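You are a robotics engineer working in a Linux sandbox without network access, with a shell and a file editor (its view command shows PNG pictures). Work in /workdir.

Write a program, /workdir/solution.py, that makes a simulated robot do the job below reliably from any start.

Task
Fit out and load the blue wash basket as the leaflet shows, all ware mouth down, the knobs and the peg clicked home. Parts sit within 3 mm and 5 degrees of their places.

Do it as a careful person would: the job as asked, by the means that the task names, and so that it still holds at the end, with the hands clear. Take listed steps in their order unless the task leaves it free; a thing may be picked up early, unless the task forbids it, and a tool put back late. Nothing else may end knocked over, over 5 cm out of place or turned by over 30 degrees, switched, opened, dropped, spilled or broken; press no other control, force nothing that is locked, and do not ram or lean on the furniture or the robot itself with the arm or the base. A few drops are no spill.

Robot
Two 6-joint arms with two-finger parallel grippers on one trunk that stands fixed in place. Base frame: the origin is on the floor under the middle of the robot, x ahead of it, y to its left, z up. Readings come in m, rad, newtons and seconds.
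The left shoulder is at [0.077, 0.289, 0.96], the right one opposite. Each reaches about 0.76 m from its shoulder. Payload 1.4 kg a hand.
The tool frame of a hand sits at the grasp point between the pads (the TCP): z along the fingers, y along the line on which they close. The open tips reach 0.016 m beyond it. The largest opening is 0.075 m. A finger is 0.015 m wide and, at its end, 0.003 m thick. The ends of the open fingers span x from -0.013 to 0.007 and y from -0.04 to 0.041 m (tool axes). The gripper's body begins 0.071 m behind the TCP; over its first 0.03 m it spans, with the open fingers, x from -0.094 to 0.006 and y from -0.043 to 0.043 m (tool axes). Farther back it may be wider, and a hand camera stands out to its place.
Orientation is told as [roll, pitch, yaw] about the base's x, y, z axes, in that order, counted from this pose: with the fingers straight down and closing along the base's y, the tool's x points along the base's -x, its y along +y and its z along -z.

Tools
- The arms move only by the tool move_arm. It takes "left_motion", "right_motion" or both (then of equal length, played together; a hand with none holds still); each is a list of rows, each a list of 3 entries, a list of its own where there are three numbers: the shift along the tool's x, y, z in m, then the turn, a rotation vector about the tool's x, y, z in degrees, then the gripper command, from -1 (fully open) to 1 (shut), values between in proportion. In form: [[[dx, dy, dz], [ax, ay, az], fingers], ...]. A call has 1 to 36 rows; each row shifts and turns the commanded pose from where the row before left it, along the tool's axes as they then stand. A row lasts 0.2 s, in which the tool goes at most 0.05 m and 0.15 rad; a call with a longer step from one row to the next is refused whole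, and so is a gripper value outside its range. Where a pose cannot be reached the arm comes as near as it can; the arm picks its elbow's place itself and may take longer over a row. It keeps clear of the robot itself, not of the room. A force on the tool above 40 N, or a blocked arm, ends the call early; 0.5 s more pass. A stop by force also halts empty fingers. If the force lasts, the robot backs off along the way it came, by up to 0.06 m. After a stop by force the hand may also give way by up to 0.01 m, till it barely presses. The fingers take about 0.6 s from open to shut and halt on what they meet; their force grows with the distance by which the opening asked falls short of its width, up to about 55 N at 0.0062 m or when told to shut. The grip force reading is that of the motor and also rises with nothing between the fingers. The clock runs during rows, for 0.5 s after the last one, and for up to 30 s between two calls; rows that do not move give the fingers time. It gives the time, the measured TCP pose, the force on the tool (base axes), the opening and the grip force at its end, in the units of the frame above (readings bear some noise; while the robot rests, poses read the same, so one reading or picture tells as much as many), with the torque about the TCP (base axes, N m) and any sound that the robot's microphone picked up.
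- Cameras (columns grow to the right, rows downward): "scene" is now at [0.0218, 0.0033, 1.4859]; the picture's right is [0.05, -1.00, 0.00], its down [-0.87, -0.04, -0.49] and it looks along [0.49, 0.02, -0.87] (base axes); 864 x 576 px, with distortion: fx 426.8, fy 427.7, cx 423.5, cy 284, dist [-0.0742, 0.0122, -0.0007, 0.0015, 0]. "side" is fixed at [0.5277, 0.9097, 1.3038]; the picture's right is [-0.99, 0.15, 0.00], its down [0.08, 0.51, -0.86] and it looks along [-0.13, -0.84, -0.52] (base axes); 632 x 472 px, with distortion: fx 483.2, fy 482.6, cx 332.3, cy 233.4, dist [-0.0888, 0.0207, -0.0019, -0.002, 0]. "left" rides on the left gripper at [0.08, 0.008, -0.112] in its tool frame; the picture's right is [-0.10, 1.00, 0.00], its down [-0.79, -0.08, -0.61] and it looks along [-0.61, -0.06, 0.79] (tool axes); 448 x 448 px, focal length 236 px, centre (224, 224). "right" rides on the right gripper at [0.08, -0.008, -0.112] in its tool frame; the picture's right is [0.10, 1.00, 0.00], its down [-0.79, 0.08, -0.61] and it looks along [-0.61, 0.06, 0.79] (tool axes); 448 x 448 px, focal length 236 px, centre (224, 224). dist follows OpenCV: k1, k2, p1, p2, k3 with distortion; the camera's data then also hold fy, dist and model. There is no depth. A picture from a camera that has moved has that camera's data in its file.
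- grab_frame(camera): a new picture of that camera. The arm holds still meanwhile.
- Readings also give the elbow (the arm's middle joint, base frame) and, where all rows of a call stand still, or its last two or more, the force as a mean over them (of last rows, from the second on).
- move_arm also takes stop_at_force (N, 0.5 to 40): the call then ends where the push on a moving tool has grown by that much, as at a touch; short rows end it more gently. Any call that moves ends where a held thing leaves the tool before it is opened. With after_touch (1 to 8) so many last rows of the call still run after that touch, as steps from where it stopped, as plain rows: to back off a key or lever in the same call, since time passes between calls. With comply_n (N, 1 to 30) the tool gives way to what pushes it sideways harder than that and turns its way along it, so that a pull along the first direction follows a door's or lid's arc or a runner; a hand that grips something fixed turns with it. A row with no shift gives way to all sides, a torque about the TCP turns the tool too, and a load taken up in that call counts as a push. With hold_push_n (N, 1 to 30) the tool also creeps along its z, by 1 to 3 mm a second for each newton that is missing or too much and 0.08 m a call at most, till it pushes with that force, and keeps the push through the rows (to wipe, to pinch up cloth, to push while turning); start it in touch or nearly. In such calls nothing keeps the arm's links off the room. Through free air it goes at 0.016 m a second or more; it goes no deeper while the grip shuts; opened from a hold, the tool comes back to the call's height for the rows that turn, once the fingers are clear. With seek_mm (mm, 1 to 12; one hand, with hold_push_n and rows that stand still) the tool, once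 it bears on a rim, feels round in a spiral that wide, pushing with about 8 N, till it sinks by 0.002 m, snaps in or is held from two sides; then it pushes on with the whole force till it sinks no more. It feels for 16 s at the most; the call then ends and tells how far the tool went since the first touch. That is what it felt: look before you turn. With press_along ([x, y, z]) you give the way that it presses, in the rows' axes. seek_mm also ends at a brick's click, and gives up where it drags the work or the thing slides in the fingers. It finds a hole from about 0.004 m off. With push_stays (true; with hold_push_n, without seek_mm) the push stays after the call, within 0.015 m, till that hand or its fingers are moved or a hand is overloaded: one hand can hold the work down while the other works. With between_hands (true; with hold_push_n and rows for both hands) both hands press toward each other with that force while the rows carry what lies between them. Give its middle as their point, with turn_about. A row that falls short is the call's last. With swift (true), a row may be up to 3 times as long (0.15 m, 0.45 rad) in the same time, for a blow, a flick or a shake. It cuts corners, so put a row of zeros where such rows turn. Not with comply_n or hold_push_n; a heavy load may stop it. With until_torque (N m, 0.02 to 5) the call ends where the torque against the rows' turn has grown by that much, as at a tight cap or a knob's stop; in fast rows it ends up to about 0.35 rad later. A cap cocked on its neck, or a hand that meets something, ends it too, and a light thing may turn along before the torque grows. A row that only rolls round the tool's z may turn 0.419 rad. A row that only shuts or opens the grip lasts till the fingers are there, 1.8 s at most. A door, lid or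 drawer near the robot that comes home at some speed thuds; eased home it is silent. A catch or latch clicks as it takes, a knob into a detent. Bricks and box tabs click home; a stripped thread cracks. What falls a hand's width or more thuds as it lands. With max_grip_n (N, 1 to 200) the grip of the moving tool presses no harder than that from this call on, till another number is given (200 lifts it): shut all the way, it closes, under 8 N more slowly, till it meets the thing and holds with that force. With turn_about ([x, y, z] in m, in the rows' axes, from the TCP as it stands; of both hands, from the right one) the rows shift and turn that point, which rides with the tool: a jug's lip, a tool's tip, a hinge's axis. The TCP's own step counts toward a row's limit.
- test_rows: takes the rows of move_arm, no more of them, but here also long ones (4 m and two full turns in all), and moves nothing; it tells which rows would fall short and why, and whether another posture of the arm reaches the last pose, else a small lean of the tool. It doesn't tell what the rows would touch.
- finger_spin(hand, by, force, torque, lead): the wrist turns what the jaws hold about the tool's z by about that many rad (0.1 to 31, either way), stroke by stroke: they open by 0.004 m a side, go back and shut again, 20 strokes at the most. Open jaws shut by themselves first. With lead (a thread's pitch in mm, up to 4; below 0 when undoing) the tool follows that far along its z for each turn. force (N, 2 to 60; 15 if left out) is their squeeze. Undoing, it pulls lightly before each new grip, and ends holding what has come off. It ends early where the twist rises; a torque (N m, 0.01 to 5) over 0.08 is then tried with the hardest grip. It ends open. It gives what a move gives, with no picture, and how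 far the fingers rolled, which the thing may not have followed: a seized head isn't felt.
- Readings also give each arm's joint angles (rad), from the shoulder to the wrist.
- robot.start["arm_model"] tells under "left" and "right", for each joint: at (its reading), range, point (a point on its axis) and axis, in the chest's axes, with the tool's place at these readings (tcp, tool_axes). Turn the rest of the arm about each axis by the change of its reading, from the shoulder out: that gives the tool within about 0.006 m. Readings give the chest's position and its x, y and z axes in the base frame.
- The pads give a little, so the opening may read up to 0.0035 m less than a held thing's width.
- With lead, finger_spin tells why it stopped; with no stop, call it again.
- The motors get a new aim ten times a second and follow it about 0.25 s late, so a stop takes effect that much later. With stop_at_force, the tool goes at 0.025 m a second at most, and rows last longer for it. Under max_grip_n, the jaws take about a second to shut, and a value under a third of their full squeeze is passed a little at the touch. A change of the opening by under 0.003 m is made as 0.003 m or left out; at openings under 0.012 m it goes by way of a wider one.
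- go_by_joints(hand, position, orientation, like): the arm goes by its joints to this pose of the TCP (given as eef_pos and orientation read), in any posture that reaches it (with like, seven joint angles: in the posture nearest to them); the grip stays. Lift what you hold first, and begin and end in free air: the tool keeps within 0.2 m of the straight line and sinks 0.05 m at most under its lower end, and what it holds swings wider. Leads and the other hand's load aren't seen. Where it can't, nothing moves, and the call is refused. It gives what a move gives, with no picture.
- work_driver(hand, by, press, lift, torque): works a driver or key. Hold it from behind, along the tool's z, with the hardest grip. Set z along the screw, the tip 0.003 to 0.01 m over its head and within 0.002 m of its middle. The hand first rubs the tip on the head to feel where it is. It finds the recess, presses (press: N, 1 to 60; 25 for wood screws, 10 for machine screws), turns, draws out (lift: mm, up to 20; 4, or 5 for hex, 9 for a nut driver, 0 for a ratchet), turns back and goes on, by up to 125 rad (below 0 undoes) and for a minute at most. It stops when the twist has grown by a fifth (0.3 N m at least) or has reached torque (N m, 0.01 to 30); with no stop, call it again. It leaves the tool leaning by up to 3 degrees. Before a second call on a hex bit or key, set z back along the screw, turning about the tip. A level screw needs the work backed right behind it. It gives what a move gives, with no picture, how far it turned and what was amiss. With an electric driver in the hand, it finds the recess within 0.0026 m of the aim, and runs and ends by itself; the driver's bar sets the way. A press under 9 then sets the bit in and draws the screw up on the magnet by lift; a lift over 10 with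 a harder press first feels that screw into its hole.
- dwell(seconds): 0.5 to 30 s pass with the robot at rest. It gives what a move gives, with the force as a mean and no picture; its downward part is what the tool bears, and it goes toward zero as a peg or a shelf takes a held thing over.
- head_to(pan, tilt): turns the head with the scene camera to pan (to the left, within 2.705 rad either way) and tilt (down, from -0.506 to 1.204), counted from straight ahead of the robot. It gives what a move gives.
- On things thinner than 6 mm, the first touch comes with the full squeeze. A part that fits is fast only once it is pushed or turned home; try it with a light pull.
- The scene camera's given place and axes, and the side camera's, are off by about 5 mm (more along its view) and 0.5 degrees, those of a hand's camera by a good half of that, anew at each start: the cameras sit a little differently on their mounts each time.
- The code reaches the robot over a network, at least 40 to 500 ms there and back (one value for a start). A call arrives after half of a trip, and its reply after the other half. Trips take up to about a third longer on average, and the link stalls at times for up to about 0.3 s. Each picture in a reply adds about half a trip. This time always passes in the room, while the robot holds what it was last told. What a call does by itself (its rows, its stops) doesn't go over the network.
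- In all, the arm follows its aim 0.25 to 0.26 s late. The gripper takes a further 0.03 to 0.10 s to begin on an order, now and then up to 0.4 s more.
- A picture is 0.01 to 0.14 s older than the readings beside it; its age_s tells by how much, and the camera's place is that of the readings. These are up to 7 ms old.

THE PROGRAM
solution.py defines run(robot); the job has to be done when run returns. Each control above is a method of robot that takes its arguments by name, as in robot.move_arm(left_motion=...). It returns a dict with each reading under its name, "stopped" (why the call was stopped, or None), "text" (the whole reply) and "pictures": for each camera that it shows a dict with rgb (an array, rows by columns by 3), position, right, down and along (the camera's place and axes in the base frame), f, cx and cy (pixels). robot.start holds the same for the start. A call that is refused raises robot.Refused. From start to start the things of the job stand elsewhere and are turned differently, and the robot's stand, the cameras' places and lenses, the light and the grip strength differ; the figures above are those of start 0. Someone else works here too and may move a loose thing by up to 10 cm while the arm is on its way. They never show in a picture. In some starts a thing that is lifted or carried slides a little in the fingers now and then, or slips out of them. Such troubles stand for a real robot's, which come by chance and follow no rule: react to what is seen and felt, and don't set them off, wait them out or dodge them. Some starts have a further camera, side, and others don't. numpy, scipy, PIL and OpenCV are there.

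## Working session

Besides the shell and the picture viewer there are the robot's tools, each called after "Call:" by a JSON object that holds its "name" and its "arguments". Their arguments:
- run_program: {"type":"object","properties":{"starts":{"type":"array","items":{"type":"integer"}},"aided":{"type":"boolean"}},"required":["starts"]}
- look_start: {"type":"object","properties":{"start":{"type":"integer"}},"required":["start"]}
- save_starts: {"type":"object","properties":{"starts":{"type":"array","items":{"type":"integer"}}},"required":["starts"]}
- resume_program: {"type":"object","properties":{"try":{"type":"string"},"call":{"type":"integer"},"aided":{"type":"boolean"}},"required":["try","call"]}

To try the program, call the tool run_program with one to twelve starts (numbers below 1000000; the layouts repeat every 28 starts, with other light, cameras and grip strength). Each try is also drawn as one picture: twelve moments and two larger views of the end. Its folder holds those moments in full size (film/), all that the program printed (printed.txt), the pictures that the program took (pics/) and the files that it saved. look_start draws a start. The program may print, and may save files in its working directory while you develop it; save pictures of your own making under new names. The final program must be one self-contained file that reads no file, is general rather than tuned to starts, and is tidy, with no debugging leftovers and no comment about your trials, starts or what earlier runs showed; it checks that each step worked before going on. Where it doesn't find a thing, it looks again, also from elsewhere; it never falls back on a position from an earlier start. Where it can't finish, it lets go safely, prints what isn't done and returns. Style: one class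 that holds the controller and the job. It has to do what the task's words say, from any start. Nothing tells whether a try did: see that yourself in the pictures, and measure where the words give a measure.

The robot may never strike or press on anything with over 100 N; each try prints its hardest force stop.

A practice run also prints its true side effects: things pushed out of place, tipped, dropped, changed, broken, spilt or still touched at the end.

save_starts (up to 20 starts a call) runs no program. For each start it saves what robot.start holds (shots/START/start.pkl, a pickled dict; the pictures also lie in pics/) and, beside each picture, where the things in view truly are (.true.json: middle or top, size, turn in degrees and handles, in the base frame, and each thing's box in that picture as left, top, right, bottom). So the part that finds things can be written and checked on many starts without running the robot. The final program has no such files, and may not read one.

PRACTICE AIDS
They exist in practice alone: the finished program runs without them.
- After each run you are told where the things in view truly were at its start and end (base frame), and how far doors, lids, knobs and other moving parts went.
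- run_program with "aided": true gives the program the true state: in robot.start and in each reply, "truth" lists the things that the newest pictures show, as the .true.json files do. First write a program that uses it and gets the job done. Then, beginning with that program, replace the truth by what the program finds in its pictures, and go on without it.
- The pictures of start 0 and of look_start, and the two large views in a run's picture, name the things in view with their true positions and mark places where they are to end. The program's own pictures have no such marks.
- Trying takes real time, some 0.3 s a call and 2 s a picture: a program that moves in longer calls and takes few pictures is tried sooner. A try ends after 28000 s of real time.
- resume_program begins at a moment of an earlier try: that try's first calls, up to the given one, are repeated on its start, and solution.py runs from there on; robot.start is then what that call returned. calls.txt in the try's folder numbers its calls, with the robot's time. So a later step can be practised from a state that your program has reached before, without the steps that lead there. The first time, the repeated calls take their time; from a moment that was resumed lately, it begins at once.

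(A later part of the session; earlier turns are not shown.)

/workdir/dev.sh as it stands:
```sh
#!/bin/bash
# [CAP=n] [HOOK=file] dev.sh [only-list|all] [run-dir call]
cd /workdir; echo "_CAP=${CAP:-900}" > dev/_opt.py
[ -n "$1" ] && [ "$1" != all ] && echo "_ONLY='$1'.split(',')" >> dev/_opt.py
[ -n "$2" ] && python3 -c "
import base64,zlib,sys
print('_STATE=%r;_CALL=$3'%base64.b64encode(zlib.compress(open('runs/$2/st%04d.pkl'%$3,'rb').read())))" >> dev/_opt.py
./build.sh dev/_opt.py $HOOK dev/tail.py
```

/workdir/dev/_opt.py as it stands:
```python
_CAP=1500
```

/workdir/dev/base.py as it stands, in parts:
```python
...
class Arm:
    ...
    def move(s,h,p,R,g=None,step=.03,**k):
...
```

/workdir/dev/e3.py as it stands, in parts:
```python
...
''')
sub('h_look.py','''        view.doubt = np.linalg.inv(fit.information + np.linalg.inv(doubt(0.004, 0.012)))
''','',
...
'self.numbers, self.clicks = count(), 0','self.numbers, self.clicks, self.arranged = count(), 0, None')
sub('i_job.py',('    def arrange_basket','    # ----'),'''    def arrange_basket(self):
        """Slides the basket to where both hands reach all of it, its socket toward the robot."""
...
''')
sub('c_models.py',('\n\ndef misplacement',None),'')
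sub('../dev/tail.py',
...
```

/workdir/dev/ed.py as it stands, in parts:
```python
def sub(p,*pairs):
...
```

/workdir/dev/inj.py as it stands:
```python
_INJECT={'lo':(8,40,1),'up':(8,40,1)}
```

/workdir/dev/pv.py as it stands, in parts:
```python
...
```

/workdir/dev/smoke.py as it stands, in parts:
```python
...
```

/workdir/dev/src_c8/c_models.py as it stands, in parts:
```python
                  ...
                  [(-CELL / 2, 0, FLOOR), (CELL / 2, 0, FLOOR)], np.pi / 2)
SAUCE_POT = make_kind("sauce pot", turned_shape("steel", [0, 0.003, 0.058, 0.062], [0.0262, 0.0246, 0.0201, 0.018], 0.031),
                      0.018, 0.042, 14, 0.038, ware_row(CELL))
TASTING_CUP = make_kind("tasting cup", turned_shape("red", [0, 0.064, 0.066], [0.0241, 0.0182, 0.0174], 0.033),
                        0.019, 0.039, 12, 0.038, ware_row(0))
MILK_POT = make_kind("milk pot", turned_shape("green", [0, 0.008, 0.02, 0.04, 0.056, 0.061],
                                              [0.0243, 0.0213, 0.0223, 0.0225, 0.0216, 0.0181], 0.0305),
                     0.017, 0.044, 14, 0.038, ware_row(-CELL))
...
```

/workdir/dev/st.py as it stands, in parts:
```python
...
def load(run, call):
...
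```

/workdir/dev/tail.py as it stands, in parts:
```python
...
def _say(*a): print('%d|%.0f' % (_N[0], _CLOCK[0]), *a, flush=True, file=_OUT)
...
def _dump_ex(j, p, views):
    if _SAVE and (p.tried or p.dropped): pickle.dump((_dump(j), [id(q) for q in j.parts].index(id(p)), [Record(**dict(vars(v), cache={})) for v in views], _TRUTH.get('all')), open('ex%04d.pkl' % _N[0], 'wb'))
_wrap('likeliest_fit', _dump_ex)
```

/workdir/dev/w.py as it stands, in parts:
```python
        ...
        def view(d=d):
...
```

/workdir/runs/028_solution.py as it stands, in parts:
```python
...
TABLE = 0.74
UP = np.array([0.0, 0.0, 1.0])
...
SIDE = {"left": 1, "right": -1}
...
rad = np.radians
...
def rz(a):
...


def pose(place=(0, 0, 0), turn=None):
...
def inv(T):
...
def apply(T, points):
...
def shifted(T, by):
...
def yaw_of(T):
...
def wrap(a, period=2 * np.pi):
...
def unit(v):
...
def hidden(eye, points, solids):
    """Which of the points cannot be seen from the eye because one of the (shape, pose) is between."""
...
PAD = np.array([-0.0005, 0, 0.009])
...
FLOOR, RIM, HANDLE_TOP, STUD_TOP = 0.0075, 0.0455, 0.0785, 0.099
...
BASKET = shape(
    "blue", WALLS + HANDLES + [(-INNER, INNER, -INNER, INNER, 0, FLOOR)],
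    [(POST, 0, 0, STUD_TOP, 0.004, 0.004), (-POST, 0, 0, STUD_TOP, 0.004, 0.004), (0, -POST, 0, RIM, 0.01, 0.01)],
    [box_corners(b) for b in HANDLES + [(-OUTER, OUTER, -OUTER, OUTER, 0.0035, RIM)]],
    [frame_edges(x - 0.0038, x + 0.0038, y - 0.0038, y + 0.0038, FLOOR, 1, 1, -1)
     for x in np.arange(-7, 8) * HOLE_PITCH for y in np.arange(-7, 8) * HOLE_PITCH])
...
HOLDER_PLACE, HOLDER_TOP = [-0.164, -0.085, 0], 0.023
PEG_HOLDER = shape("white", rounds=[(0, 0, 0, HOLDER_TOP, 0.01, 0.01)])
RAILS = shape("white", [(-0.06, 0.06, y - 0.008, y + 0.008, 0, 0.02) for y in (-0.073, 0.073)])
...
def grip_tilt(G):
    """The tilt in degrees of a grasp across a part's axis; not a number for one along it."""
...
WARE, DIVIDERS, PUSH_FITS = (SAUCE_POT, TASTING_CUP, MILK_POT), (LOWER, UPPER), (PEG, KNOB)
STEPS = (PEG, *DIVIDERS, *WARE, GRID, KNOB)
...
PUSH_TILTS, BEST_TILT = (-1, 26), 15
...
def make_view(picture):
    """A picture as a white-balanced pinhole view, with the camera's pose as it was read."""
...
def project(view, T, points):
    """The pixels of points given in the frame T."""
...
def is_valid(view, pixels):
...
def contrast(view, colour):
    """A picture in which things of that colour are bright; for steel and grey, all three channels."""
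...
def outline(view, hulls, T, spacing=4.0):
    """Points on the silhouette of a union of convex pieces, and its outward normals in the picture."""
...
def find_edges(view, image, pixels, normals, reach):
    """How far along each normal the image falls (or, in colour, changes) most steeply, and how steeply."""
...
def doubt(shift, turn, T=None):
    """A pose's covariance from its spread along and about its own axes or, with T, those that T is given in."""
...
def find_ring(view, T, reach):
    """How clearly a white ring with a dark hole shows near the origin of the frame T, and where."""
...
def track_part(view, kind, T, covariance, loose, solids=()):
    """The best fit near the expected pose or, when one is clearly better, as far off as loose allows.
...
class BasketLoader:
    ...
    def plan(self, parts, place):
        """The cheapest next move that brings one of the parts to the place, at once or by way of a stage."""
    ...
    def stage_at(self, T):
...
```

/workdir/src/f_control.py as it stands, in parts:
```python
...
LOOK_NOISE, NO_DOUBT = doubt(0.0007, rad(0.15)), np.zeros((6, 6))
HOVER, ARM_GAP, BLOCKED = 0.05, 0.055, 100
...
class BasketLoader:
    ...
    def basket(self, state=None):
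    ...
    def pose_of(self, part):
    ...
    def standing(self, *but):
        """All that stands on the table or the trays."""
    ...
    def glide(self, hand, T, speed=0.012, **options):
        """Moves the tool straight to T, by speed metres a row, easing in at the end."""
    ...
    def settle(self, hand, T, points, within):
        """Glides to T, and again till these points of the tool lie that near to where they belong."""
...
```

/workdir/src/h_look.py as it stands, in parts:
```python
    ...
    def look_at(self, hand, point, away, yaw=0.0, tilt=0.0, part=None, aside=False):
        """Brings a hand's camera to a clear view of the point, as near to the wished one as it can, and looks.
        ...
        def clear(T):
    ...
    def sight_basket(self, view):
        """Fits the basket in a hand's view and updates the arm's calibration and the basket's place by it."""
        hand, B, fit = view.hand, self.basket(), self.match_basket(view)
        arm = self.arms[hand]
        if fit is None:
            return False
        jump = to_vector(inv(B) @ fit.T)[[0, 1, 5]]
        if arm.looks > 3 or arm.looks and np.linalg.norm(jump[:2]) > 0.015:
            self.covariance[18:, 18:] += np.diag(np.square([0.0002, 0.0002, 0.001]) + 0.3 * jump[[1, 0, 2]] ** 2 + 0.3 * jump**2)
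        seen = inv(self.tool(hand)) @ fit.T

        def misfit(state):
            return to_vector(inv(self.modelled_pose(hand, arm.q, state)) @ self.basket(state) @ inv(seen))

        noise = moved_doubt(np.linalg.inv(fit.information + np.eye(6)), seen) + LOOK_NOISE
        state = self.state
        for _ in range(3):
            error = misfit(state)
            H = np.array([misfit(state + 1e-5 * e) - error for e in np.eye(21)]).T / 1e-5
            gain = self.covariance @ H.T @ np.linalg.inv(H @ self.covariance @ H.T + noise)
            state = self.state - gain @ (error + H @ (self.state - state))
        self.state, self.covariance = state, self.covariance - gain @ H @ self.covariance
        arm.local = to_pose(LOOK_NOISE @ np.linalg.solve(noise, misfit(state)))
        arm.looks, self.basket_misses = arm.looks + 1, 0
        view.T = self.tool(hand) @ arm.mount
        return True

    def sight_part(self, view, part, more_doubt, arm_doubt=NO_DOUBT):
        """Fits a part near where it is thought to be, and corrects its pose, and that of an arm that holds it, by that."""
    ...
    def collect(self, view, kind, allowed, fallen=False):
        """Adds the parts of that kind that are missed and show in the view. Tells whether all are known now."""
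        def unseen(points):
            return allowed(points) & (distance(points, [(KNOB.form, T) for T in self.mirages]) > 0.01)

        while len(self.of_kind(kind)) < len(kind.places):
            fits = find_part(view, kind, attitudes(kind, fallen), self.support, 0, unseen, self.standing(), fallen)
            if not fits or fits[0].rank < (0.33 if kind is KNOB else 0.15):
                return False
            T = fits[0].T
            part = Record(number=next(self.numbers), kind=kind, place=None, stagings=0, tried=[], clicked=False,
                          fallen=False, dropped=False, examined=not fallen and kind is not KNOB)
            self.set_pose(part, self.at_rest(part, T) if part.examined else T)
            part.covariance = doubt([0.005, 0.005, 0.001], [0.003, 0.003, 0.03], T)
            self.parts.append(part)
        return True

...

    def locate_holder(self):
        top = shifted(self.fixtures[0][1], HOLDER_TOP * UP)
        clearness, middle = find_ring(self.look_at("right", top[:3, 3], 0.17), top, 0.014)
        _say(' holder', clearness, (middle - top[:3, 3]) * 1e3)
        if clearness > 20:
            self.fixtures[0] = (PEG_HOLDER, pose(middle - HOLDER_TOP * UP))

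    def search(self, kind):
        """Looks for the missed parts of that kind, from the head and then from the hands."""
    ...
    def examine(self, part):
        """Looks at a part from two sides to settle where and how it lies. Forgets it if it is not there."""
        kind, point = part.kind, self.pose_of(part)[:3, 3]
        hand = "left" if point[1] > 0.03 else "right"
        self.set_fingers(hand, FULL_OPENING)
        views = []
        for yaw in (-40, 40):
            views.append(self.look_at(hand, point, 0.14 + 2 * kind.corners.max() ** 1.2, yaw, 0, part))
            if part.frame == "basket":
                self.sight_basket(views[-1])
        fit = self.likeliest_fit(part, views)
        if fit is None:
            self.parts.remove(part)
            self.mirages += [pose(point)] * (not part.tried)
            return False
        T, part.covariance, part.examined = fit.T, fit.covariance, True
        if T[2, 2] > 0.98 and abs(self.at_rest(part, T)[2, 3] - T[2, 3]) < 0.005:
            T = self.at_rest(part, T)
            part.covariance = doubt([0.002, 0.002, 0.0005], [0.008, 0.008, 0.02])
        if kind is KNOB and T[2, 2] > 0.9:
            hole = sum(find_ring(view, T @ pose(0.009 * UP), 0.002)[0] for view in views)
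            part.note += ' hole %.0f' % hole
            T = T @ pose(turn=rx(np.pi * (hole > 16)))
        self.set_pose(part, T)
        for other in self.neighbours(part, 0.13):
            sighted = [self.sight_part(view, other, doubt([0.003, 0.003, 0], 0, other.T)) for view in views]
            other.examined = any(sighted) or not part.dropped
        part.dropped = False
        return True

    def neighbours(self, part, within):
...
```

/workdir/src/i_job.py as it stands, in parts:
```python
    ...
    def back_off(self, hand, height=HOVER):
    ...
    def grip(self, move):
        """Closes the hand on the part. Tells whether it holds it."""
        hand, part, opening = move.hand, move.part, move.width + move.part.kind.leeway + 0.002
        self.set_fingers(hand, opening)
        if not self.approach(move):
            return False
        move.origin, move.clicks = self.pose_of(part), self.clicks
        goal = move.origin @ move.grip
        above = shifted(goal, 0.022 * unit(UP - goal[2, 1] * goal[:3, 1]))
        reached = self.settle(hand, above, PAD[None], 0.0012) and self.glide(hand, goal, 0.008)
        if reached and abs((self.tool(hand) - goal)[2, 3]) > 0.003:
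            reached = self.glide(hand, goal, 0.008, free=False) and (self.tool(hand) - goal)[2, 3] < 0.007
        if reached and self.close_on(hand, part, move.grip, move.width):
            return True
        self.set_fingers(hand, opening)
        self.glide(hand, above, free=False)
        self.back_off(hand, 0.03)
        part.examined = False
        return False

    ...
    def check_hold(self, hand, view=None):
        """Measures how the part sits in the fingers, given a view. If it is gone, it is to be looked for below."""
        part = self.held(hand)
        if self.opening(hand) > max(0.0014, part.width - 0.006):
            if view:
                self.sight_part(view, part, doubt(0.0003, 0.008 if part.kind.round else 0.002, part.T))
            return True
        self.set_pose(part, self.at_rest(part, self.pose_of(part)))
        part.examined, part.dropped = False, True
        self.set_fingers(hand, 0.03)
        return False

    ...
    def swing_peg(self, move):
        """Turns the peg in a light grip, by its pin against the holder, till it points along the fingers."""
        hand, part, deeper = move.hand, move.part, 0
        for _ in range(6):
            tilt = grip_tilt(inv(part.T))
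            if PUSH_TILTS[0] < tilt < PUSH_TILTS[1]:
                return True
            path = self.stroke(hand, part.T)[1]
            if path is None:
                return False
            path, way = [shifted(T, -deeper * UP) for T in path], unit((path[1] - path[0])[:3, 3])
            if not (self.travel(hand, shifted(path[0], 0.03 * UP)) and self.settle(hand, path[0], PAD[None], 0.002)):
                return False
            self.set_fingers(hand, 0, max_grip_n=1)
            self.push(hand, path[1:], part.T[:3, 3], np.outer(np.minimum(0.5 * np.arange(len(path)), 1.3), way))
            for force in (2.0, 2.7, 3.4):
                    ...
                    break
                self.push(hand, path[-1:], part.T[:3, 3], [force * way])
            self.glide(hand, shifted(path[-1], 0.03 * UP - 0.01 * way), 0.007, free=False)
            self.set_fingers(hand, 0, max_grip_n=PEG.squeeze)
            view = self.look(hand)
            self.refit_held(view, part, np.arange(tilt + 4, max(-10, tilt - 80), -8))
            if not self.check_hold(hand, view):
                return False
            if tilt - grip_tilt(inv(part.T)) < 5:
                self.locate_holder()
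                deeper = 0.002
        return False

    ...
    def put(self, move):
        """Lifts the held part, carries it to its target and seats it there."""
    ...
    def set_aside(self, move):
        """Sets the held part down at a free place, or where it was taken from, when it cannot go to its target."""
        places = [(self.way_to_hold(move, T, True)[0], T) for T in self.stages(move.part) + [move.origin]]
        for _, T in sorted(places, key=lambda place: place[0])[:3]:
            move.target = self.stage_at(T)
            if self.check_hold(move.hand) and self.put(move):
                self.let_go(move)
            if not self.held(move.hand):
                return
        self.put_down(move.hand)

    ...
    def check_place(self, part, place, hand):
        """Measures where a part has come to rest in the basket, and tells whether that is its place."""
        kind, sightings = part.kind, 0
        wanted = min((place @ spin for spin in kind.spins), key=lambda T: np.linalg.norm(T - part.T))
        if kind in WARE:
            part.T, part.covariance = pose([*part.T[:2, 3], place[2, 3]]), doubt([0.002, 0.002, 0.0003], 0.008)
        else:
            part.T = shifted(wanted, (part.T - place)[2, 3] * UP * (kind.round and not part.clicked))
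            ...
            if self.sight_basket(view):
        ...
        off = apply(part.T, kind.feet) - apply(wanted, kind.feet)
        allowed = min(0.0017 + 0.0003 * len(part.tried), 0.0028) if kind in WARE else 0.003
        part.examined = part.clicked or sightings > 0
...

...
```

```bash
cd /workdir; ls runs/028_start230/pics | tail -4; ls runs/028_start230 | grep -v '^o0\|^st0\|^ex0'; grep -h 'CHECK \(sauce\|tasting\|milk\).*TRUE' runs/02[2-5]*/dbg.txt | wc -l; python3 - <<'E'
import re,glob,numpy as np
np.set_printoptions(precision=2,suppress=True)
rows=[]
for f in sorted(glob.glob('/workdir/runs/02[2-5]*/dbg.txt')):
    for l in open(f):
        m=re.search(r'CHECK (sauce|tasting|milk) \w+ (\w+) \[(.*?)\] TRUE \[(.*?)\]',l)
        if m: rows.append((m[1],m[2]=='True',np.array(m[3].split(),float),np.array(m[4].split(),float)))
for k in ('sauce','tasting','milk'):
    e=np.array([r[2][:2]-r[3][:2] for r in rows if r[0]==k]); t=np.array([r[3][:2] for r in rows if r[0]==k and r[1]])
    print(k,len(e),'meas-true mean',e.mean(0),'sd',e.std(0),'true mean',t.mean(0),'norms',np.sort(np.linalg.norm(t,axis=1))[-6:])
E
for s in 230 231 233 234; do grep 'CHECK \(sauce\|tasting\|milk\)' runs/028_start$s/dbg.txt | tail -9 | sed 's/.*\[/[/; s/  */ /g' | tr '\n' ' '; echo; done
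```

```text
997_right.json
997_right.png
999_right.json
999_right.png
calls.txt
dbg.txt
film
film.png
log.pkl
pics
printed.txt
solution.py
108
sauce 35 meas-true mean [0.32 0.15] sd [0.69 0.72] true mean [-0.39  0.51] norms [2.4  2.4  2.47 2.47 2.5  3.2 ]
tasting 37 meas-true mean [ 0.15 -0.71] sd [0.61 0.61] true mean [-0.34  0.88] norms [2.09 2.09 2.38 2.64 2.8  3.08]
milk 36 meas-true mean [-0.37 -0.19] sd [0.48 0.53] true mean [0.35 0.78] norms [2.14 2.19 2.47 2.47 2.69 2.69]
[-0.5 0.7 0. ]  [ 0.4 -0.6 -0.1]  [ 0.2 -0.2 0. ]  [-0.4 0.8 0.1]  [-1. 1.1 0.2]  [0.1 0.7 0.2]  [0. 1. 0.]  [-1.3 -0.4 0. ]  [0.5 1.1 0. ]  
[0.2 0.2 0. ]  [-0. 0.7 0. ]  [-0.3 -1. -0.1]  [-0.5 1.2 0.2]  [0. 0.7 0. ]  [ 1.1 -1.3 0.2]  [ 0. 0.1 -0. ]  [-0.4 -0. 0. ]  [0.5 0.7 0. ]  
[-0.4 -0.6 0. ]  [-1.4 0.6 -0.2]  [0.9 0.9 0. ]  [-1.4 1.2 0.1]  [0. 0.8 0.2]  [-0.3 0.8 0.1]  [-0.4 -0.1 0. ]  [-1.3 0.9 0. ]  [-1.2 1.3 0.1]  
[ 0.8 -0.3 0. ]  [ 0.1 -0.2 0. ]  [-0.2 -0.8 -0.1]  [-0.1 0.9 0.2]  [-0.1 1. 0.2]  [0.2 1.6 0.3]  [-0.1 1.1 0.1]  [-0.6 -0.5 0. ]  [0.2 0.9 0. ]  
```

```bash
cd /workdir; grep -c 'CHECK \(sauce\|tasting\|milk\).*TRUE' runs/0[12]*/dbg.txt | grep -v ':0'; ls runs/*/views.pkl; python3 - <<'E'
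import pickle
L=pickle.load(open('runs/025_start140/log.pkl','rb'))
print([t for t in L[0][2]['truth'] if any(k in t['name'] for k in ('pot','cup','basket'))][::3])
E
sed -n 60,200p src/d_vision.py
```

```text
runs/023_start105/dbg.txt:24
runs/025_start140/dbg.txt:21
runs/025_start143/dbg.txt:23
runs/025_start146/dbg.txt:21
runs/025_start150/dbg.txt:19
runs/023_start105/views.pkl
runs/023_start84/views.pkl
runs/023_start93/views.pkl
[{'name': 'wash basket', 'centre': [0.5, 0.052, 0.789], 'size': [0.243, 0.223, 0.099], 'yaw': -29.0, 'tilt': 0, 'foot_top_z': [0.74, 0.839]}, {'name': 'sauce pot', 'centre': [0.601, -0.343, 0.779], 'size': [0.053, 0.05, 0.062], 'yaw': -90.0, 'tilt': 180, 'foot_top_z': [0.748, 0.81]}, {'name': 'tasting cup', 'centre': [0.435, -0.26, 0.781], 'size': [0.051, 0.048, 0.066], 'yaw': -90.0, 'tilt': 180, 'foot_top_z': [0.748, 0.814]}, {'name': 'milk pot', 'centre': [0.601, -0.26, 0.779], 'size': [0.05, 0.048, 0.061], 'yaw': -90.0, 'tilt': 180, 'foot_top_z': [0.748, 0.809]}]
    return view.cache[colour]


def colour_mask(view, colour):
    if "hsv" not in view.cache:
        view.cache["hsv"] = cv2.cvtColor(cv2.GaussianBlur(view.rgb, (0, 0), 0.7), cv2.COLOR_RGB2HSV)
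    hue, saturation, value = cv2.split(view.cache["hsv"])
    coloured = (saturation > 0.42) & (saturation * value > 16)
    if colour in HUES:
        low, high = HUES[colour]
        return (coloured & ((hue - low) % 360 < high - low)).astype(np.uint8)
    if colour != "dark":
        return (~coloured).astype(np.uint8)
    size = int(0.045 * view.f / (view.T[2, 3] - TABLE)) | 1
    around = cv2.morphologyEx(cv2.blur(value, (5, 5)), cv2.MORPH_CLOSE, np.ones((size, size)))
    return (~coloured & (value < 0.6 * around) & (value < 0.6 * np.percentile(value[::8, ::8], 85))).astype(np.uint8)


def fill_hull(image, pixels, value):
    hull = cv2.convexHull(np.clip(pixels, -2000, 3000).astype(np.float32))
    cv2.fillConvexPoly(image, np.round(hull * 16).astype(np.int32), value, cv2.LINE_8, 4)


def without(view, hulls, T, border=1):
    """The view with the silhouette of those convex pieces left out."""
    covered = np.zeros_like(view.valid)
    for corners in hulls:
        if apply(inv(view.T) @ T, corners)[:, 2].min() > 0.01:
            fill_hull(covered, project(view, T, corners), 1)
    return Record(**{**vars(view), "valid": view.valid * (1 - cv2.dilate(covered, np.ones((3, 3)), iterations=border))})


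def without_spheres(view, spheres):
    valid = view.valid.copy()
    for (x, y, z), radius in zip(apply(inv(view.T), spheres[:, :3]), spheres[:, 3]):
        if z > 0.05:
            cv2.circle(valid, (view.centre + view.f * np.array([x, y]) / z).astype(int), int(view.f * radius / z) + 1, 0, -1)
    return Record(**{**vars(view), "valid": valid})


def outline(view, hulls, T, spacing=4.0):
    """Points on the silhouette of a union of convex pieces, and its outward normals in the picture."""
    rings = []
    for corners in hulls:
        pixels = project(view, T, corners)
        order = cv2.convexHull(pixels.astype(np.float32), returnPoints=False)[:, 0]
        step = np.roll(pixels[order], -1, 0) - pixels[order]
        rings.append((corners[order], pixels[order], step, unit(np.c_[step[:, 1], -step[:, 0]])))
    points, normals = [], []
    for ring in rings:
        corners, pixels, step, normal = ring
        run = np.r_[0, np.cumsum(np.linalg.norm(step, axis=1) + 1e-9)]
        at = np.linspace(0, run[-1], int(np.clip(run[-1] / spacing, 24, 300)), endpoint=False)
        i = np.searchsorted(run, at, "right") - 1
        t = ((at - run[i]) / (run[i + 1] - run[i]))[:, None]
        beyond = pixels[i] + t * step[i] + 0.4 * normal[i]
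        free = np.ones(len(at), bool)
        for other in rings:
            if other is not ring:
                free &= (beyond @ other[3].T - (other[1] * other[3]).sum(1)).max(1) > 0
        points.append((corners[i] + t * (np.roll(corners, -1, 0)[i] - corners[i]))[free])
        normals.append(normal[i][free])
    return np.vstack(points), np.vstack(normals)


def edge_normals(view, edges, T):
    pixels = project(view, T, edges[:, :3])
    along = project(view, T, edges[:, :3] + 1e-4 * edges[:, 3:6]) - pixels
    outward = project(view, T, edges[:, :3] + 1e-4 * edges[:, 6:]) - pixels
    normals = unit(np.c_[along[:, 1], -along[:, 0]])
    return edges[:, :3], normals * np.sign((normals * outward).sum(1))[:, None]


def find_edges(view, image, pixels, normals, reach):
    """How far along each normal the image falls (or, in colour, changes) most steeply, and how steeply."""
    step = max(0.5, reach / 16)
    s = np.arange(-reach - 2 * step, reach + 2.1 * step, step)
    line = pixels[:, None] + s[:, None] * normals[:, None]
    values = sample(image, line)
    fall = values[:, :-2] - values[:, 2:]
    if image.ndim == 3:
        fall = np.linalg.norm(fall, axis=2)
    fall, s = fall * is_valid(view, line)[:, 1:-1], s[1:-1]
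    peaks = (fall[:, 1:-1] >= fall[:, :-2]) & (fall[:, 1:-1] > fall[:, 2:])
    k = (fall[:, 1:-1] * peaks * np.exp(-0.5 * (s[1:-1] / reach) ** 2)).argmax(1) + 1
    i = np.arange(len(k))
    a, b, c = fall[i, k - 1], fall[i, k], fall[i, k + 1]
    between = np.clip(0.5 * (a - c) / np.minimum(a - 2 * b + c, -1e-6), -1, 1)
    return s[k] + step * between, np.maximum(b, 0) * peaks[i, k - 1]


def doubt(shift, turn, T=None):
    """A pose's covariance from its spread along and about its own axes or, with T, those that T is given in."""
    axes = np.eye(6) if T is None else np.kron(np.eye(2), T[:3, :3].T)
    return axes @ np.diag(np.r_[np.ones(3) * shift, np.ones(3) * turn] ** 2) @ axes.T


def moved_doubt(covariance, T):
    """The covariance of a pose that is fixed to an uncertain one, which lies at T as seen from it."""
    lever = np.kron(np.eye(2), T[:3, :3])
    lever[:3, 3:] = np.cross(T[:3, 3], T[:3, :3].T).T
    return lever @ covariance @ lever.T


def fit_edges(view, image, model, T, covariance, reaches, solids=(), prior=None, strong=20.0):
    """Moves the pose T till the model's edge points lie on the image's edges.

    model(T) gives the points and their normals; the covariance tells how far the pose may lie from the prior.
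    Blur makes things look a little swollen or shrunk, so that is fitted too. The result holds the pose,
    the information that the image gave, and the share of the edges found.
    """
    prior, weight, swell = T if prior is None else prior, np.linalg.inv(covariance), 0.0
    result = Record(T=T, score=0.0, count=0, information=np.zeros((6, 6)))
    for reach in reaches:
        points, normals = model(T)
        pixels = project(view, T, points)
        seen = is_valid(view, pixels) & (apply(inv(view.T) @ T, points)[:, 2] > 0.02)
        seen[seen] = ~hidden(view.T[:3, 3], apply(T, points[seen]), solids)
        if seen.sum() < 8:
            return result
        points, normals, pixels = points[seen], normals[seen], pixels[seen]
        offset, strength = find_edges(view, image, pixels, normals, reach)
        target, trust = pixels + offset[:, None] * normals, np.clip(strength / strong, 0, 1) ** 2
        noise = 0.35 + 0.12 * reach
        for scale in (4 * noise, 2 * noise, noise, noise):
            C = inv(view.T) @ T
            p = apply(C, points)
            error = ((target - project(view, T, points)) * normals).sum(1)
            g = np.c_[normals, -(normals * p[:, :2]).sum(1) / p[:, 2]] * view.f / p[:, 2:] @ C[:3, :3]
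            J = np.c_[g, np.cross(points, g)]
            w = trust / (1 + ((error - swell) / scale) ** 2) ** 2 / noise**2 * min(0.5, 150 / len(points))
            share = w / (w.sum() + 1 / 0.8**2)
            weighted = (J - share @ J) * w[:, None]
            information = J.T @ weighted
            step = np.linalg.solve(information + weight, weighted.T @ error - weight @ to_vector(inv(prior) @ T))
            T, swell = T @ to_pose(step), share @ (error - J @ step)
        found = np.sqrt(trust) * np.exp(-0.5 * ((error - np.clip(swell, -0.8, 0.8)) / (1.5 * noise)) ** 2)
        result = Record(T=T, score=found.mean(), count=found.sum(), information=information,
                        points=points, pixels=pixels, normals=normals, found=found, swell=swell)
    return result
```

```bash
cd /workdir; cat > dev/rc.py <<'E'
# rc.py RUN : replays a run with its own solution; dumps the views of cups (at check and in hand) to runs/RUN/cups.pkl
import sys,pickle,os,cv2,numpy as np,io
run=sys.argv[1]; os.chdir('/workdir'); L=pickle.load(open(f'runs/{run}/log.pkl','rb'))
G={'_SAVE':False,'__name__':'sol'}; exec(open(f'runs/{run[:3]}_solution.py').read(),G); G['_OUT']=open(os.devnull,'w')
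class R:
    start=dict(L[0][2],pictures={}); n=0
    class Refused(Exception): pass
    def __getattr__(s,name):
        def call(**kw):
            R.n+=1
            if R.n>=len(L) or L[R.n][0]!=name: print('diverged',R.n,name); raise RuntimeError('cap')
            r=dict(L[R.n][2]); r['pictures']={c:{k:(cv2.imdecode(v,1) if k=='rgb' else v) for k,v in p.items()} for c,p in r['pictures'].items()}; return r
        return call
out=[]; BL=G['BasketLoader']; names={id(k.form):k.name for k in G['STEPS']}; names.update({id(G[n]):n for n in ('BASKET','PEG_HOLDER','RAILS')}); cur={}
cp,sp,ds=BL.check_place,BL.sight_part,BL.do_step
def c(j,p,place,hand): cur.update(place=place,check=R.n); r=cp(j,p,place,hand); cur.clear(); return r
def s(j,v,p,*a,**k):
    d=dict(n=R.n,T=v.T.copy(),valid=np.packbits(v.valid),hand=v.hand,kind=p.kind.name,number=p.number,pose=j.pose_of(p),cov=p.covariance,frame=p.frame,B=j.basket(),solids=[(names[id(f)],T) for f,T in j.standing(p)],place=cur.get('place'),check=cur.get('check'),doubt=v.doubt,truth=L[R.n][2].get('truth'))
    r=sp(j,v,p,*a,**k); d['after']=j.pose_of(p)
    if p.kind in G['WARE']: out.append(d)
    return r
def d(j,k):
    if k is G['GRID']: raise RuntimeError('cap')
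    return ds(j,k)
BL.check_place,BL.sight_part,BL.do_step=c,s,d
G['run'](R()); pickle.dump(out,open(f'runs/{run}/cups.pkl','wb')); print(run,len(out))
E
export OMP_NUM_THREADS=1; (for r in 025_start140 025_start143 028_start230 028_start231; do python3 dev/rc.py $r; done) > /tmp/a.txt 2>&1 & (for r in 025_start146 025_start150 028_start233 028_start234 023_start105; do python3 dev/rc.py $r; done) > /tmp/b.txt 2>&1 &
python3 - <<'E'
import sys; sys.path.insert(0,'dev')
from ed import sub
sub('h_look.py',
('    def locate_holder(self):','        _say(\' holder\''),
'''    def locate_holder(self, hand):
        top = shifted(self.fixtures[0][1], HOLDER_TOP * UP)
        clearness, middle = find_ring(self.look_at(hand, top[:3, 3], 0.17), top, 0.02)
''',
'dropped=False','upset=False',
('        for other in self.neighbours(part, 0.13):','        return True\n\n    def neighbours'),
'''        for other in self.neighbours(part, 0.18 if part.upset else 0.13):
            sighted = [self.sight_part(view, other, doubt([0.003, 0.003, 0], 0, other.T)) for view in views]
            other.examined = any(sighted) or not part.upset
        part.upset = False
''')
sub('i_job.py',
'part.examined, part.dropped = False, True','part.examined, part.upset = False, True',
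'not part.dropped','not part.upset',
'''        self.back_off(hand, 0.03)
        part.examined = False
''','''        self.back_off(hand, 0.03)
        part.examined, part.upset = False, True
''',
'''        reached = self.settle(hand, above, PAD[None], 0.0012) and self.glide(hand, goal, 0.008)
''','''        reached = (self.settle(hand, above, PAD[None], 0.0012) and self.reply[hand + "_wrist_force"][2] < 5
                   and self.glide(hand, goal, 0.008))
''',
'''        hand, part, deeper = move.hand, move.part, 0
        for _ in range(6):
            tilt = grip_tilt(inv(part.T))
            if PUSH_TILTS[0] < tilt < PUSH_TILTS[1]:
                return True
''','''        hand, part, deeper, gain = move.hand, move.part, -0.002, 0
        for _ in range(7):
            tilt = grip_tilt(inv(part.T))
            if PUSH_TILTS[0] < tilt < PUSH_TILTS[1]:
                return True
            if gain < 5:
                self.locate_holder(hand)
                deeper = min(deeper + 0.002, 0.002)
''',
'''            if tilt - grip_tilt(inv(part.T)) < 5:
                self.locate_holder()
                deeper = 0.002
''','''            gain = tilt - grip_tilt(inv(part.T))
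''',
'self.locate_holder()','self.locate_holder("right")',
'''        for _, T in sorted(places, key=lambda place: place[0])[:3]:
            move.target = self.stage_at(T)
            if self.check_hold(move.hand) and self.put(move):''','''        for cost, T in sorted(places, key=lambda place: place[0])[:3]:
            move.target = self.stage_at(T)
            if self.check_hold(move.hand) and cost < BLOCKED and self.put(move):''')
E
sed -i 's/p.tried or p.dropped/p.tried or p.upset/' dev/tail.py; grep -n 'dropped' src/*; sleep 560; cat /tmp/a.txt /tmp/b.txt
```

```text
=j.basket(),solids=[(names[id(f)],T) for f,T in j.standing(p)],place=cur.get('place'),check=cur.get('check'),doubt=v.doubt,truth=L[R.n][2].get('truth'))
                                                                                                                                                                                                                                                                           ^^^^^^^
AttributeError: 'types.SimpleNamespace' object has no attribute 'doubt'

cpu 22 calls 53
025_start140 0
=j.basket(),solids=[(names[id(f)],T) for f,T in j.standing(p)],place=cur.get('place'),check=cur.get('check'),doubt=v.doubt,truth=L[R.n][2].get('truth'))
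                                                                                                                                                                                                                                                                           ^^^^^^^
AttributeError: 'types.SimpleNamespace' object has no attribute 'doubt'

cpu 19 calls 48
025_start143 0
cpu 190 calls 821
028_start230 103
cpu 243 calls 701
028_start231 83
=j.basket(),solids=[(names[id(f)],T) for f,T in j.standing(p)],place=cur.get('place'),check=cur.get('check'),doubt=v.doubt,truth=L[R.n][2].get('truth'))
                                                                                                                                                                                                                                                                           ^^^^^^^
AttributeError: 'types.SimpleNamespace' object has no attribute 'doubt'

cpu 25 calls 53
025_start146 0
=j.basket(),solids=[(names[id(f)],T) for f,T in j.standing(p)],place=cur.get('place'),check=cur.get('check'),doubt=v.doubt,truth=L[R.n][2].get('truth'))
                                                                                                                                                                                                                                                                           ^^^^^^^
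AttributeError: 'types.SimpleNamespace' object has no attribute 'doubt'

cpu 21 calls 48
025_start150 0
cpu 235 calls 725
028_start233 88
cpu 256 calls 784
028_start234 97
```

```bash
cd /workdir; sed -i "s/doubt=v.doubt/doubt=getattr(v,'doubt',None)/" dev/rc.py; export OMP_NUM_THREADS=1; (for r in 025_start140 025_start143; do python3 dev/rc.py $r; done) > /tmp/a.txt 2>&1 & (for r in 025_start146 025_start150; do python3 dev/rc.py $r; done) > /tmp/b.txt 2>&1 & 
cat > dev/cu.py <<'E'
from st import *
import cv2
np.set_printoptions(precision=2)
FORMS={k.name:k.form for k in STEPS}; FORMS.update(BASKET=BASKET,PEG_HOLDER=PEG_HOLDER,RAILS=RAILS); KIND={k.name:k for k in STEPS}
END={'230':'482 98 449 130 416 97 449 65|514 98 515 162 515 32 451 98 450 32 449 162 385 163 385 98 385 32|439 97 -90',
'231':'439 108 405 141 373 107 407 75|471 109 470 174 473 44 406 173 406 44 407 108 341 172 341 106 341 40|396 108 -89',
'233':'478 -4 446 30 413 -2 445 -36|512 61 511 -3 510 -68 446 -3 445 -69 448 64 381 -1 383 64 380 -66|435 -3 -91.2',
'234':'433 101 398 133 366 99 401 67|465 102 462 167 466 37 400 99 401 35 397 164 335 98 333 164 338 33|389 100 -88.4'}
def frame(plates,b,yaw):
    c=np.array(b)+0.01*np.array([-np.sin(yaw),np.cos(yaw)])
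    return pose([*((c+2*np.mean(plates,0))/3 if len(plates)==4 else c),TABLE],rz(yaw))
def data(runs):
  for run in runs:
    L=pickle.load(open(f'/workdir/runs/{run}/log.pkl','rb')); D=pickle.load(open(f'/workdir/runs/{run}/cups.pkl','rb'))
    for i,d in enumerate(D):
        if d['place'] is None: continue
        if d['truth']:
            t=d['truth']; B=[x for x in t if 'basket' in x['name']][0]; yaw=yaw_of(d['B'])+wrap(rad(B['yaw'])-yaw_of(d['B']),np.pi/2)
            F=frame([x['centre'][:2] for x in t if 'divider' in x['name']],B['centre'][:2],yaw); cups=[x['centre'][:2] for x in t if x['name']==d['kind']]
        else:
            if any(e['number']==d['number'] and e['frame'] in SIDE for e in D[i:]): continue
            a,b,c=[np.array(s.split(),float) for s in END[run[-3:]].split('|')]; F=frame(a.reshape(-1,2)/1e3,c[:2]/1e3,rad(c[2])); cups=b.reshape(-1,2)/1e3
        true=min((apply(inv(F),[*c,0])[:2] for c in cups),key=lambda p:np.linalg.norm(p-d['place'][:2,3]))
        p=dict(L[d['n']][2]['pictures'][d['hand']]); p['rgb']=cv2.imdecode(p['rgb'],1); v=make_view(p); v.T=d['T']; v.hand=d['hand']; v.valid=np.unpackbits(d['valid']).reshape(448,448)
        yield Record(run=run,n=d['n'],view=v,kind=d['kind'],B=d['B'],true=true,place=d['place'],solids=[(FORMS[n],T) for n,T in d['solids']],after=d['after'],number=d['number'])
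RUNS=['025_start140','025_start143','025_start146','025_start150','028_start230','028_start231','028_start233','028_start234']
def measure(d,kind):
    T=d.B@pose([*(inv(d.B)@d.after)[:2,3],FLOOR+kind.below]); f=track_part(d.view,kind,T,doubt([.002,.002,.0003],.008)+doubt(.0005,.002),NO_DOUBT,d.solids)
    e=(inv(d.B)@f.T)[:2,3]-d.true; w=unit((inv(d.B)@T)[:2,3]-(inv(d.B)@d.view.T)[:2,3]); r=(d.view.T-T)[:3,3]
    return np.r_[e*1e3,e@w*1e3,np.cross(np.r_[w,0],np.r_[e,0])[2]*1e3,f.score,f.swell,np.degrees(np.arctan2(np.hypot(*r[:2]),r[2]))]
E
wait; cat /tmp/a.txt /tmp/b.txt; cat > dev/cu1.py <<'E'
from cu import *
D=list(data(RUNS))
for k in WARE:
    R=np.array([measure(d,k) for d in D if d.kind==k.name]); print(k.name,len(R),'mean ex ey along across score swell angle',R.mean(0),'sd',R.std(0))
    for r in RUNS: print('    ',r,R[[d.run==r for d in D if d.kind==k.name]].mean(0))
E
cd dev; python3 cu1.py
```

```text
cpu 216 calls 734
025_start140 94
cpu 177 calls 810
025_start143 95
cpu 162 calls 691
025_start146 96
cpu 204 calls 640
025_start150 87
sauce pot 83 mean ex ey along across score swell angle [-0.02  0.38  0.49 -0.08  0.8   0.53 39.92] sd [ 0.69  0.72  0.77  0.55  0.06  0.19 10.55]
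     025_start140 [-0.78  0.98  1.25  0.19  0.8   0.55 33.11]
     025_start143 [ 0.52  0.01 -0.11 -0.57  0.8   0.49 48.55]
     025_start146 [ 0.7   0.43  0.35 -0.24  0.79  0.5  40.3 ]
     025_start150 [ 0.01  0.38  0.59 -0.04  0.82  0.42 36.82]
     028_start230 [-0.27  0.21  0.54  0.22  0.83  0.38 43.63]
     028_start231 [ 0.15 -0.01  0.27  0.05  0.81  0.54 37.35]
     028_start233 [-0.01  0.17  0.18 -0.1   0.78  0.81 39.09]
     028_start234 [-0.12  0.7   0.64 -0.27  0.74  0.59 40.42]
tasting cup 77 mean ex ey along across score swell angle [ 0.34 -0.67 -0.92  0.08  0.8   1.03 36.76] sd [0.76 0.6  0.68 0.43 0.07 0.2  9.9 ]
     025_start140 [-0.03 -0.47 -0.63  0.42  0.76  1.11 26.4 ]
     025_start143 [ 0.7  -0.45 -1.   -0.25  0.78  1.11 41.37]
     025_start146 [ 0.77 -1.13 -1.42  0.02  0.84  0.93 42.69]
     025_start150 [ 0.15 -0.86 -1.03 -0.05  0.84  0.99 34.23]
     028_start230 [ 0.26 -1.13 -1.21  0.25  0.87  0.84 45.31]
     028_start231 [ 0.54 -0.34 -0.73 -0.13  0.83  0.88 35.61]
     028_start233 [ 0.39 -0.5  -0.8   0.17  0.72  1.16 33.07]
     028_start234 [-0.25 -0.5  -0.46  0.22  0.76  1.14 36.81]
milk pot 95 mean ex ey along across score swell angle [-0.4   0.15  0.61  0.22  0.66  1.25 31.06] sd [0.57 0.65 0.52 0.51 0.1  0.23 8.34]
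     025_start140 [-0.54  0.04  0.7   0.34  0.63  1.41 24.63]
     025_start143 [-0.68  0.44  0.8   0.44  0.67  1.32 30.65]
     025_start146 [-0.57  0.23  0.67  0.13  0.71  1.16 32.87]
     025_start150 [-0.21  0.01  0.32  0.12  0.73  1.13 35.42]
     028_start230 [-0.18 -0.04  0.39  0.09  0.7   1.13 34.12]
     028_start231 [-0.59  0.25  0.75  0.31  0.72  1.19 33.2 ]
     028_start233 [-0.13 -0.03  0.46  0.27  0.55  1.33 26.69]
     028_start234 [-0.23  0.28  0.67  0.02  0.61  1.28 33.4 ]
```

```bash
cd /workdir/dev; cat > cu2.py <<'E'
from cu import *
D=list(data(RUNS)); pickle.dump([(d.kind) for d in D],open('/tmp/x','wb'))
for k in WARE:
    rows=[]
    for d in D:
        if d.kind!=k.name: continue
        v=d.view; T=d.B@pose([*d.true,FLOOR+k.below]); pts,nr=outline(v,k.form.hulls,T,1.5); px=project(v,T,pts); ok=is_valid(v,px)&~hidden(v.T[:3,3],apply(T,pts),d.solids)
        pts,nr,px=pts[ok],nr[ok],px[ok]; off,s=find_edges(v,contrast(v,'steel'),px,nr,3.5); dist=np.linalg.norm(v.T[:3,3]-T[:3,3])
        w=unit(apply(inv(T),v.T[:3,3])[:2]); far=-(unit(pts[:,:2])@w)
        rows.append(np.c_[pts[:,2]+k.below,far,off*apply(inv(v.T)@T,pts)[:,2]/v.f*1e3,s][s>10])
    R=np.vstack(rows); print(k.name)
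    top=R[:,0]>2*k.below-0.0052
    for a,b in ((-1,.3),(.3,.6),(.6,.85),(.85,1.1)):
        m=top&(R[:,1]>a)&(R[:,1]<=b); print('  top far',a,b,m.sum(),'z %.1f'%(R[m,0].mean()*1e3),np.median(R[m,2]).round(2))
    for z in np.arange(0,.062,.008):
        m=~top&(R[:,0]>=z)&(R[:,0]<z+.008)
        if m.sum()>20: print('  side',round(z*1e3),m.sum(),'far %.2f'%R[m,1].mean(),np.median(R[m,2]).round(2))
E
python3 cu2.py; python3 pv.py 028_start230 3 3 800:180,240,90,90 810:180,240,90,90 820:180,240,90,90 2>&1 | tail -1
```

```text
sauce pot
  top far -1 0.3 2040 z 58.2 0.43
  top far 0.3 0.6 1285 z 59.2 0.97
  top far 0.6 0.85 920 z 60.2 1.08
  top far 0.85 1.1 1091 z 61.2 1.14
  side 0 1358 far -0.26 0.59
  side 8 329 far -0.06 0.65
  side 16 542 far -0.07 0.57
  side 24 592 far -0.07 0.54
  side 32 637 far -0.07 0.56
  side 40 647 far -0.07 0.54
  side 48 651 far -0.07 0.44
  side 56 60 far -0.07 0.36
tasting cup
  top far -1 0.3 1856 z 63.9 0.61
  top far 0.3 0.6 1117 z 64.8 0.69
  top far 0.6 0.85 971 z 65.5 0.54
  top far 0.85 1.1 1213 z 65.9 0.36
  side 0 1301 far -0.33 1.59
  side 8 457 far -0.04 1.49
  side 16 535 far -0.04 1.35
  side 24 552 far -0.04 1.3
  side 32 566 far -0.05 1.19
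  side 40 564 far -0.05 1.1
  side 48 575 far -0.04 0.92
  side 56 346 far -0.05 0.73
milk pot
  top far -1 0.3 3190 z 56.0 1.01
  top far 0.3 0.6 2213 z 56.4 1.49
  top far 0.6 0.85 2128 z 57.1 1.54
  top far 0.85 1.1 2624 z 57.5 1.52
  side 0 2477 far -0.41 0.97
  side 8 26 far -0.22 0.89
  side 16 1079 far -0.21 1.16
  side 24 602 far -0.22 1.4
  side 32 618 far -0.23 1.25
  side 40 2435 far -0.18 1.06
  side 48 699 far -0.14 0.86
```

```bash
cd /workdir; python3 - <<'E'
import sys; sys.path.insert(0,'dev')
from ed import sub
sub('c_models.py','[0, 0.003, 0.058, 0.062], [0.0262, 0.0246, 0.0201, 0.018]','[0, 0.003, 0.0595, 0.062], [0.0265, 0.0249, 0.0202, 0.019]',
'[0.0241, 0.0182, 0.0174]','[0.0254, 0.0186, 0.0175]',
'[0, 0.008, 0.02, 0.04, 0.056, 0.061]','[0, 0.008, 0.02, 0.04, 0.0573, 0.061]','[0.0243, 0.0213, 0.0223, 0.0225, 0.0216, 0.0181]','[0.025, 0.022, 0.0234, 0.0233, 0.0222, 0.0195]')
E
cd dev; export OMP_NUM_THREADS=1; python3 cu1.py | grep -v '^  ' & python3 cu2.py | grep -v 'side \(8\|24\|40\)'; wait
```

```text
sauce pot
  top far -1 0.3 2126 z 59.5 0.09
  top far 0.3 0.6 1180 z 60.4 0.36
  top far 0.6 0.85 942 z 61.1 0.42
  top far 0.85 1.1 1164 z 61.5 0.42
  side 0 1327 far -0.26 0.4
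  side 16 517 far -0.07 0.32
  side 32 613 far -0.07 0.32
  side 48 660 far -0.07 0.23
  side 56 60 far -0.07 0.18
tasting cup
  top far -1 0.3 1781 z 63.8 0.25
  top far 0.3 0.6 1294 z 64.5 0.49
  top far 0.6 0.85 1129 z 65.0 0.4
  top far 0.85 1.1 1525 z 65.5 0.33
  side 0 1321 far -0.30 0.45
  side 16 528 far -0.03 0.44
  side 32 576 far -0.03 0.43
  side 48 579 far -0.03 0.39
  side 56 344 far -0.03 0.26
milk pot
  top far -1 0.3 3341 z 57.3 0.41
  top far 0.3 0.6 2256 z 57.5 0.52
  top far 0.6 0.85 2238 z 58.0 0.54
  top far 0.85 1.1 2821 z 58.4 0.51
  side 0 2334 far -0.42 0.36
  side 16 1440 far -0.22 0.18
  side 32 630 far -0.21 0.37
  side 48 703 far -0.13 0.19
sauce pot 83 mean ex ey along across score swell angle [ 0.18 -0.06 -0.11 -0.08  0.81  0.2  39.92] sd [ 0.57  0.72  0.74  0.56  0.07  0.16 10.55]
tasting cup 77 mean ex ey along across score swell angle [ 0.04 -0.12 -0.1   0.05  0.87  0.35 36.76] sd [0.55 0.46 0.59 0.42 0.03 0.17 9.9 ]
milk pot 95 mean ex ey along across score swell angle [-0.23  0.02  0.32  0.2   0.8   0.33 31.06] sd [0.52 0.51 0.5  0.43 0.11 0.17 8.34]
```

```bash
cd /workdir; sed -i 's/0.0233, 0.0222, 0.0195\]/0.0233, 0.0224, 0.0197]/' src/c_models.py; sed -i 's/min(0.0017 + 0.0003 \* len(part.tried), 0.0028)/min(0.0016 + 0.00025 * len(part.tried), 0.0026)/' src/i_job.py; python3 - <<'E'
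import glob,re
for f in sorted(glob.glob('/workdir/runs/0*/dbg.txt')):
    L=open(f).read().split('\n'); pick=plan=None; n=0; out=[]
    for i,l in enumerate(L):
        if 'PLAN' in l: plan=l
        if ' pick True' in l: pick=int(l.split('|')[0]); n+=1
        if 'left the tool' in l and 'injected' not in l:
            out.append('%s +%d %s'%(plan and ' '.join(plan.split()[2:4])[:9],int(l.split('|')[0])-(pick or 0),re.search(r'row \d+',l)[0]))
    if out: print(f.split('/')[-2],n,out)
E
```

```text
014_start57 11 ['sauce pot +1 row 5']
014_start59 38 ['tasting c +1 row 9']
017_start91 3 ['peg [ +3 row 16']
024_start121 8 ['knob [ +3 row 10']
025_start140 23 ['milk pot +1 row 6', 'grid [571 +1 row 5']
025_start146 21 ['peg [ +4 row 4']
025_start150 18 ['sauce pot +1 row 6']
026_start170 10 ['lower div +1 row 6', 'lower div +1 row 5']
026_start171 3 ['lower div +3 row 36']
028_start230 24 ['upper div +3 row 6', 'milk pot +1 row 6']
028_start234 21 ['tasting c +1 row 6']
```

```bash
cd /workdir; grep -ho 'hole -\?[0-9]*' runs/0*/dbg.txt | awk '{print $2}' | sort -n | tr '\n' ' '; echo "_INJECT={'pe':(4,8,.35),'gr':(4,8,.25),'kn':(4,8,.4)}" > dev/inj.py; CAP=800 HOOK=dev/inj.py ./dev.sh pe,gr,kn; cp solution.py runs/029_solution.py; export OMP_NUM_THREADS=1; python3 dev/smoke.py 028_start230 130
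```

```text
-24 -21 -18 -18 -16 -13 -13 -12 -12 -12 -11 -11 -9 -9 -8 -6 -5 -1 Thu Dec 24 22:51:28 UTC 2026
diverged 68 grab_frame
cpu 35 calls 68
```

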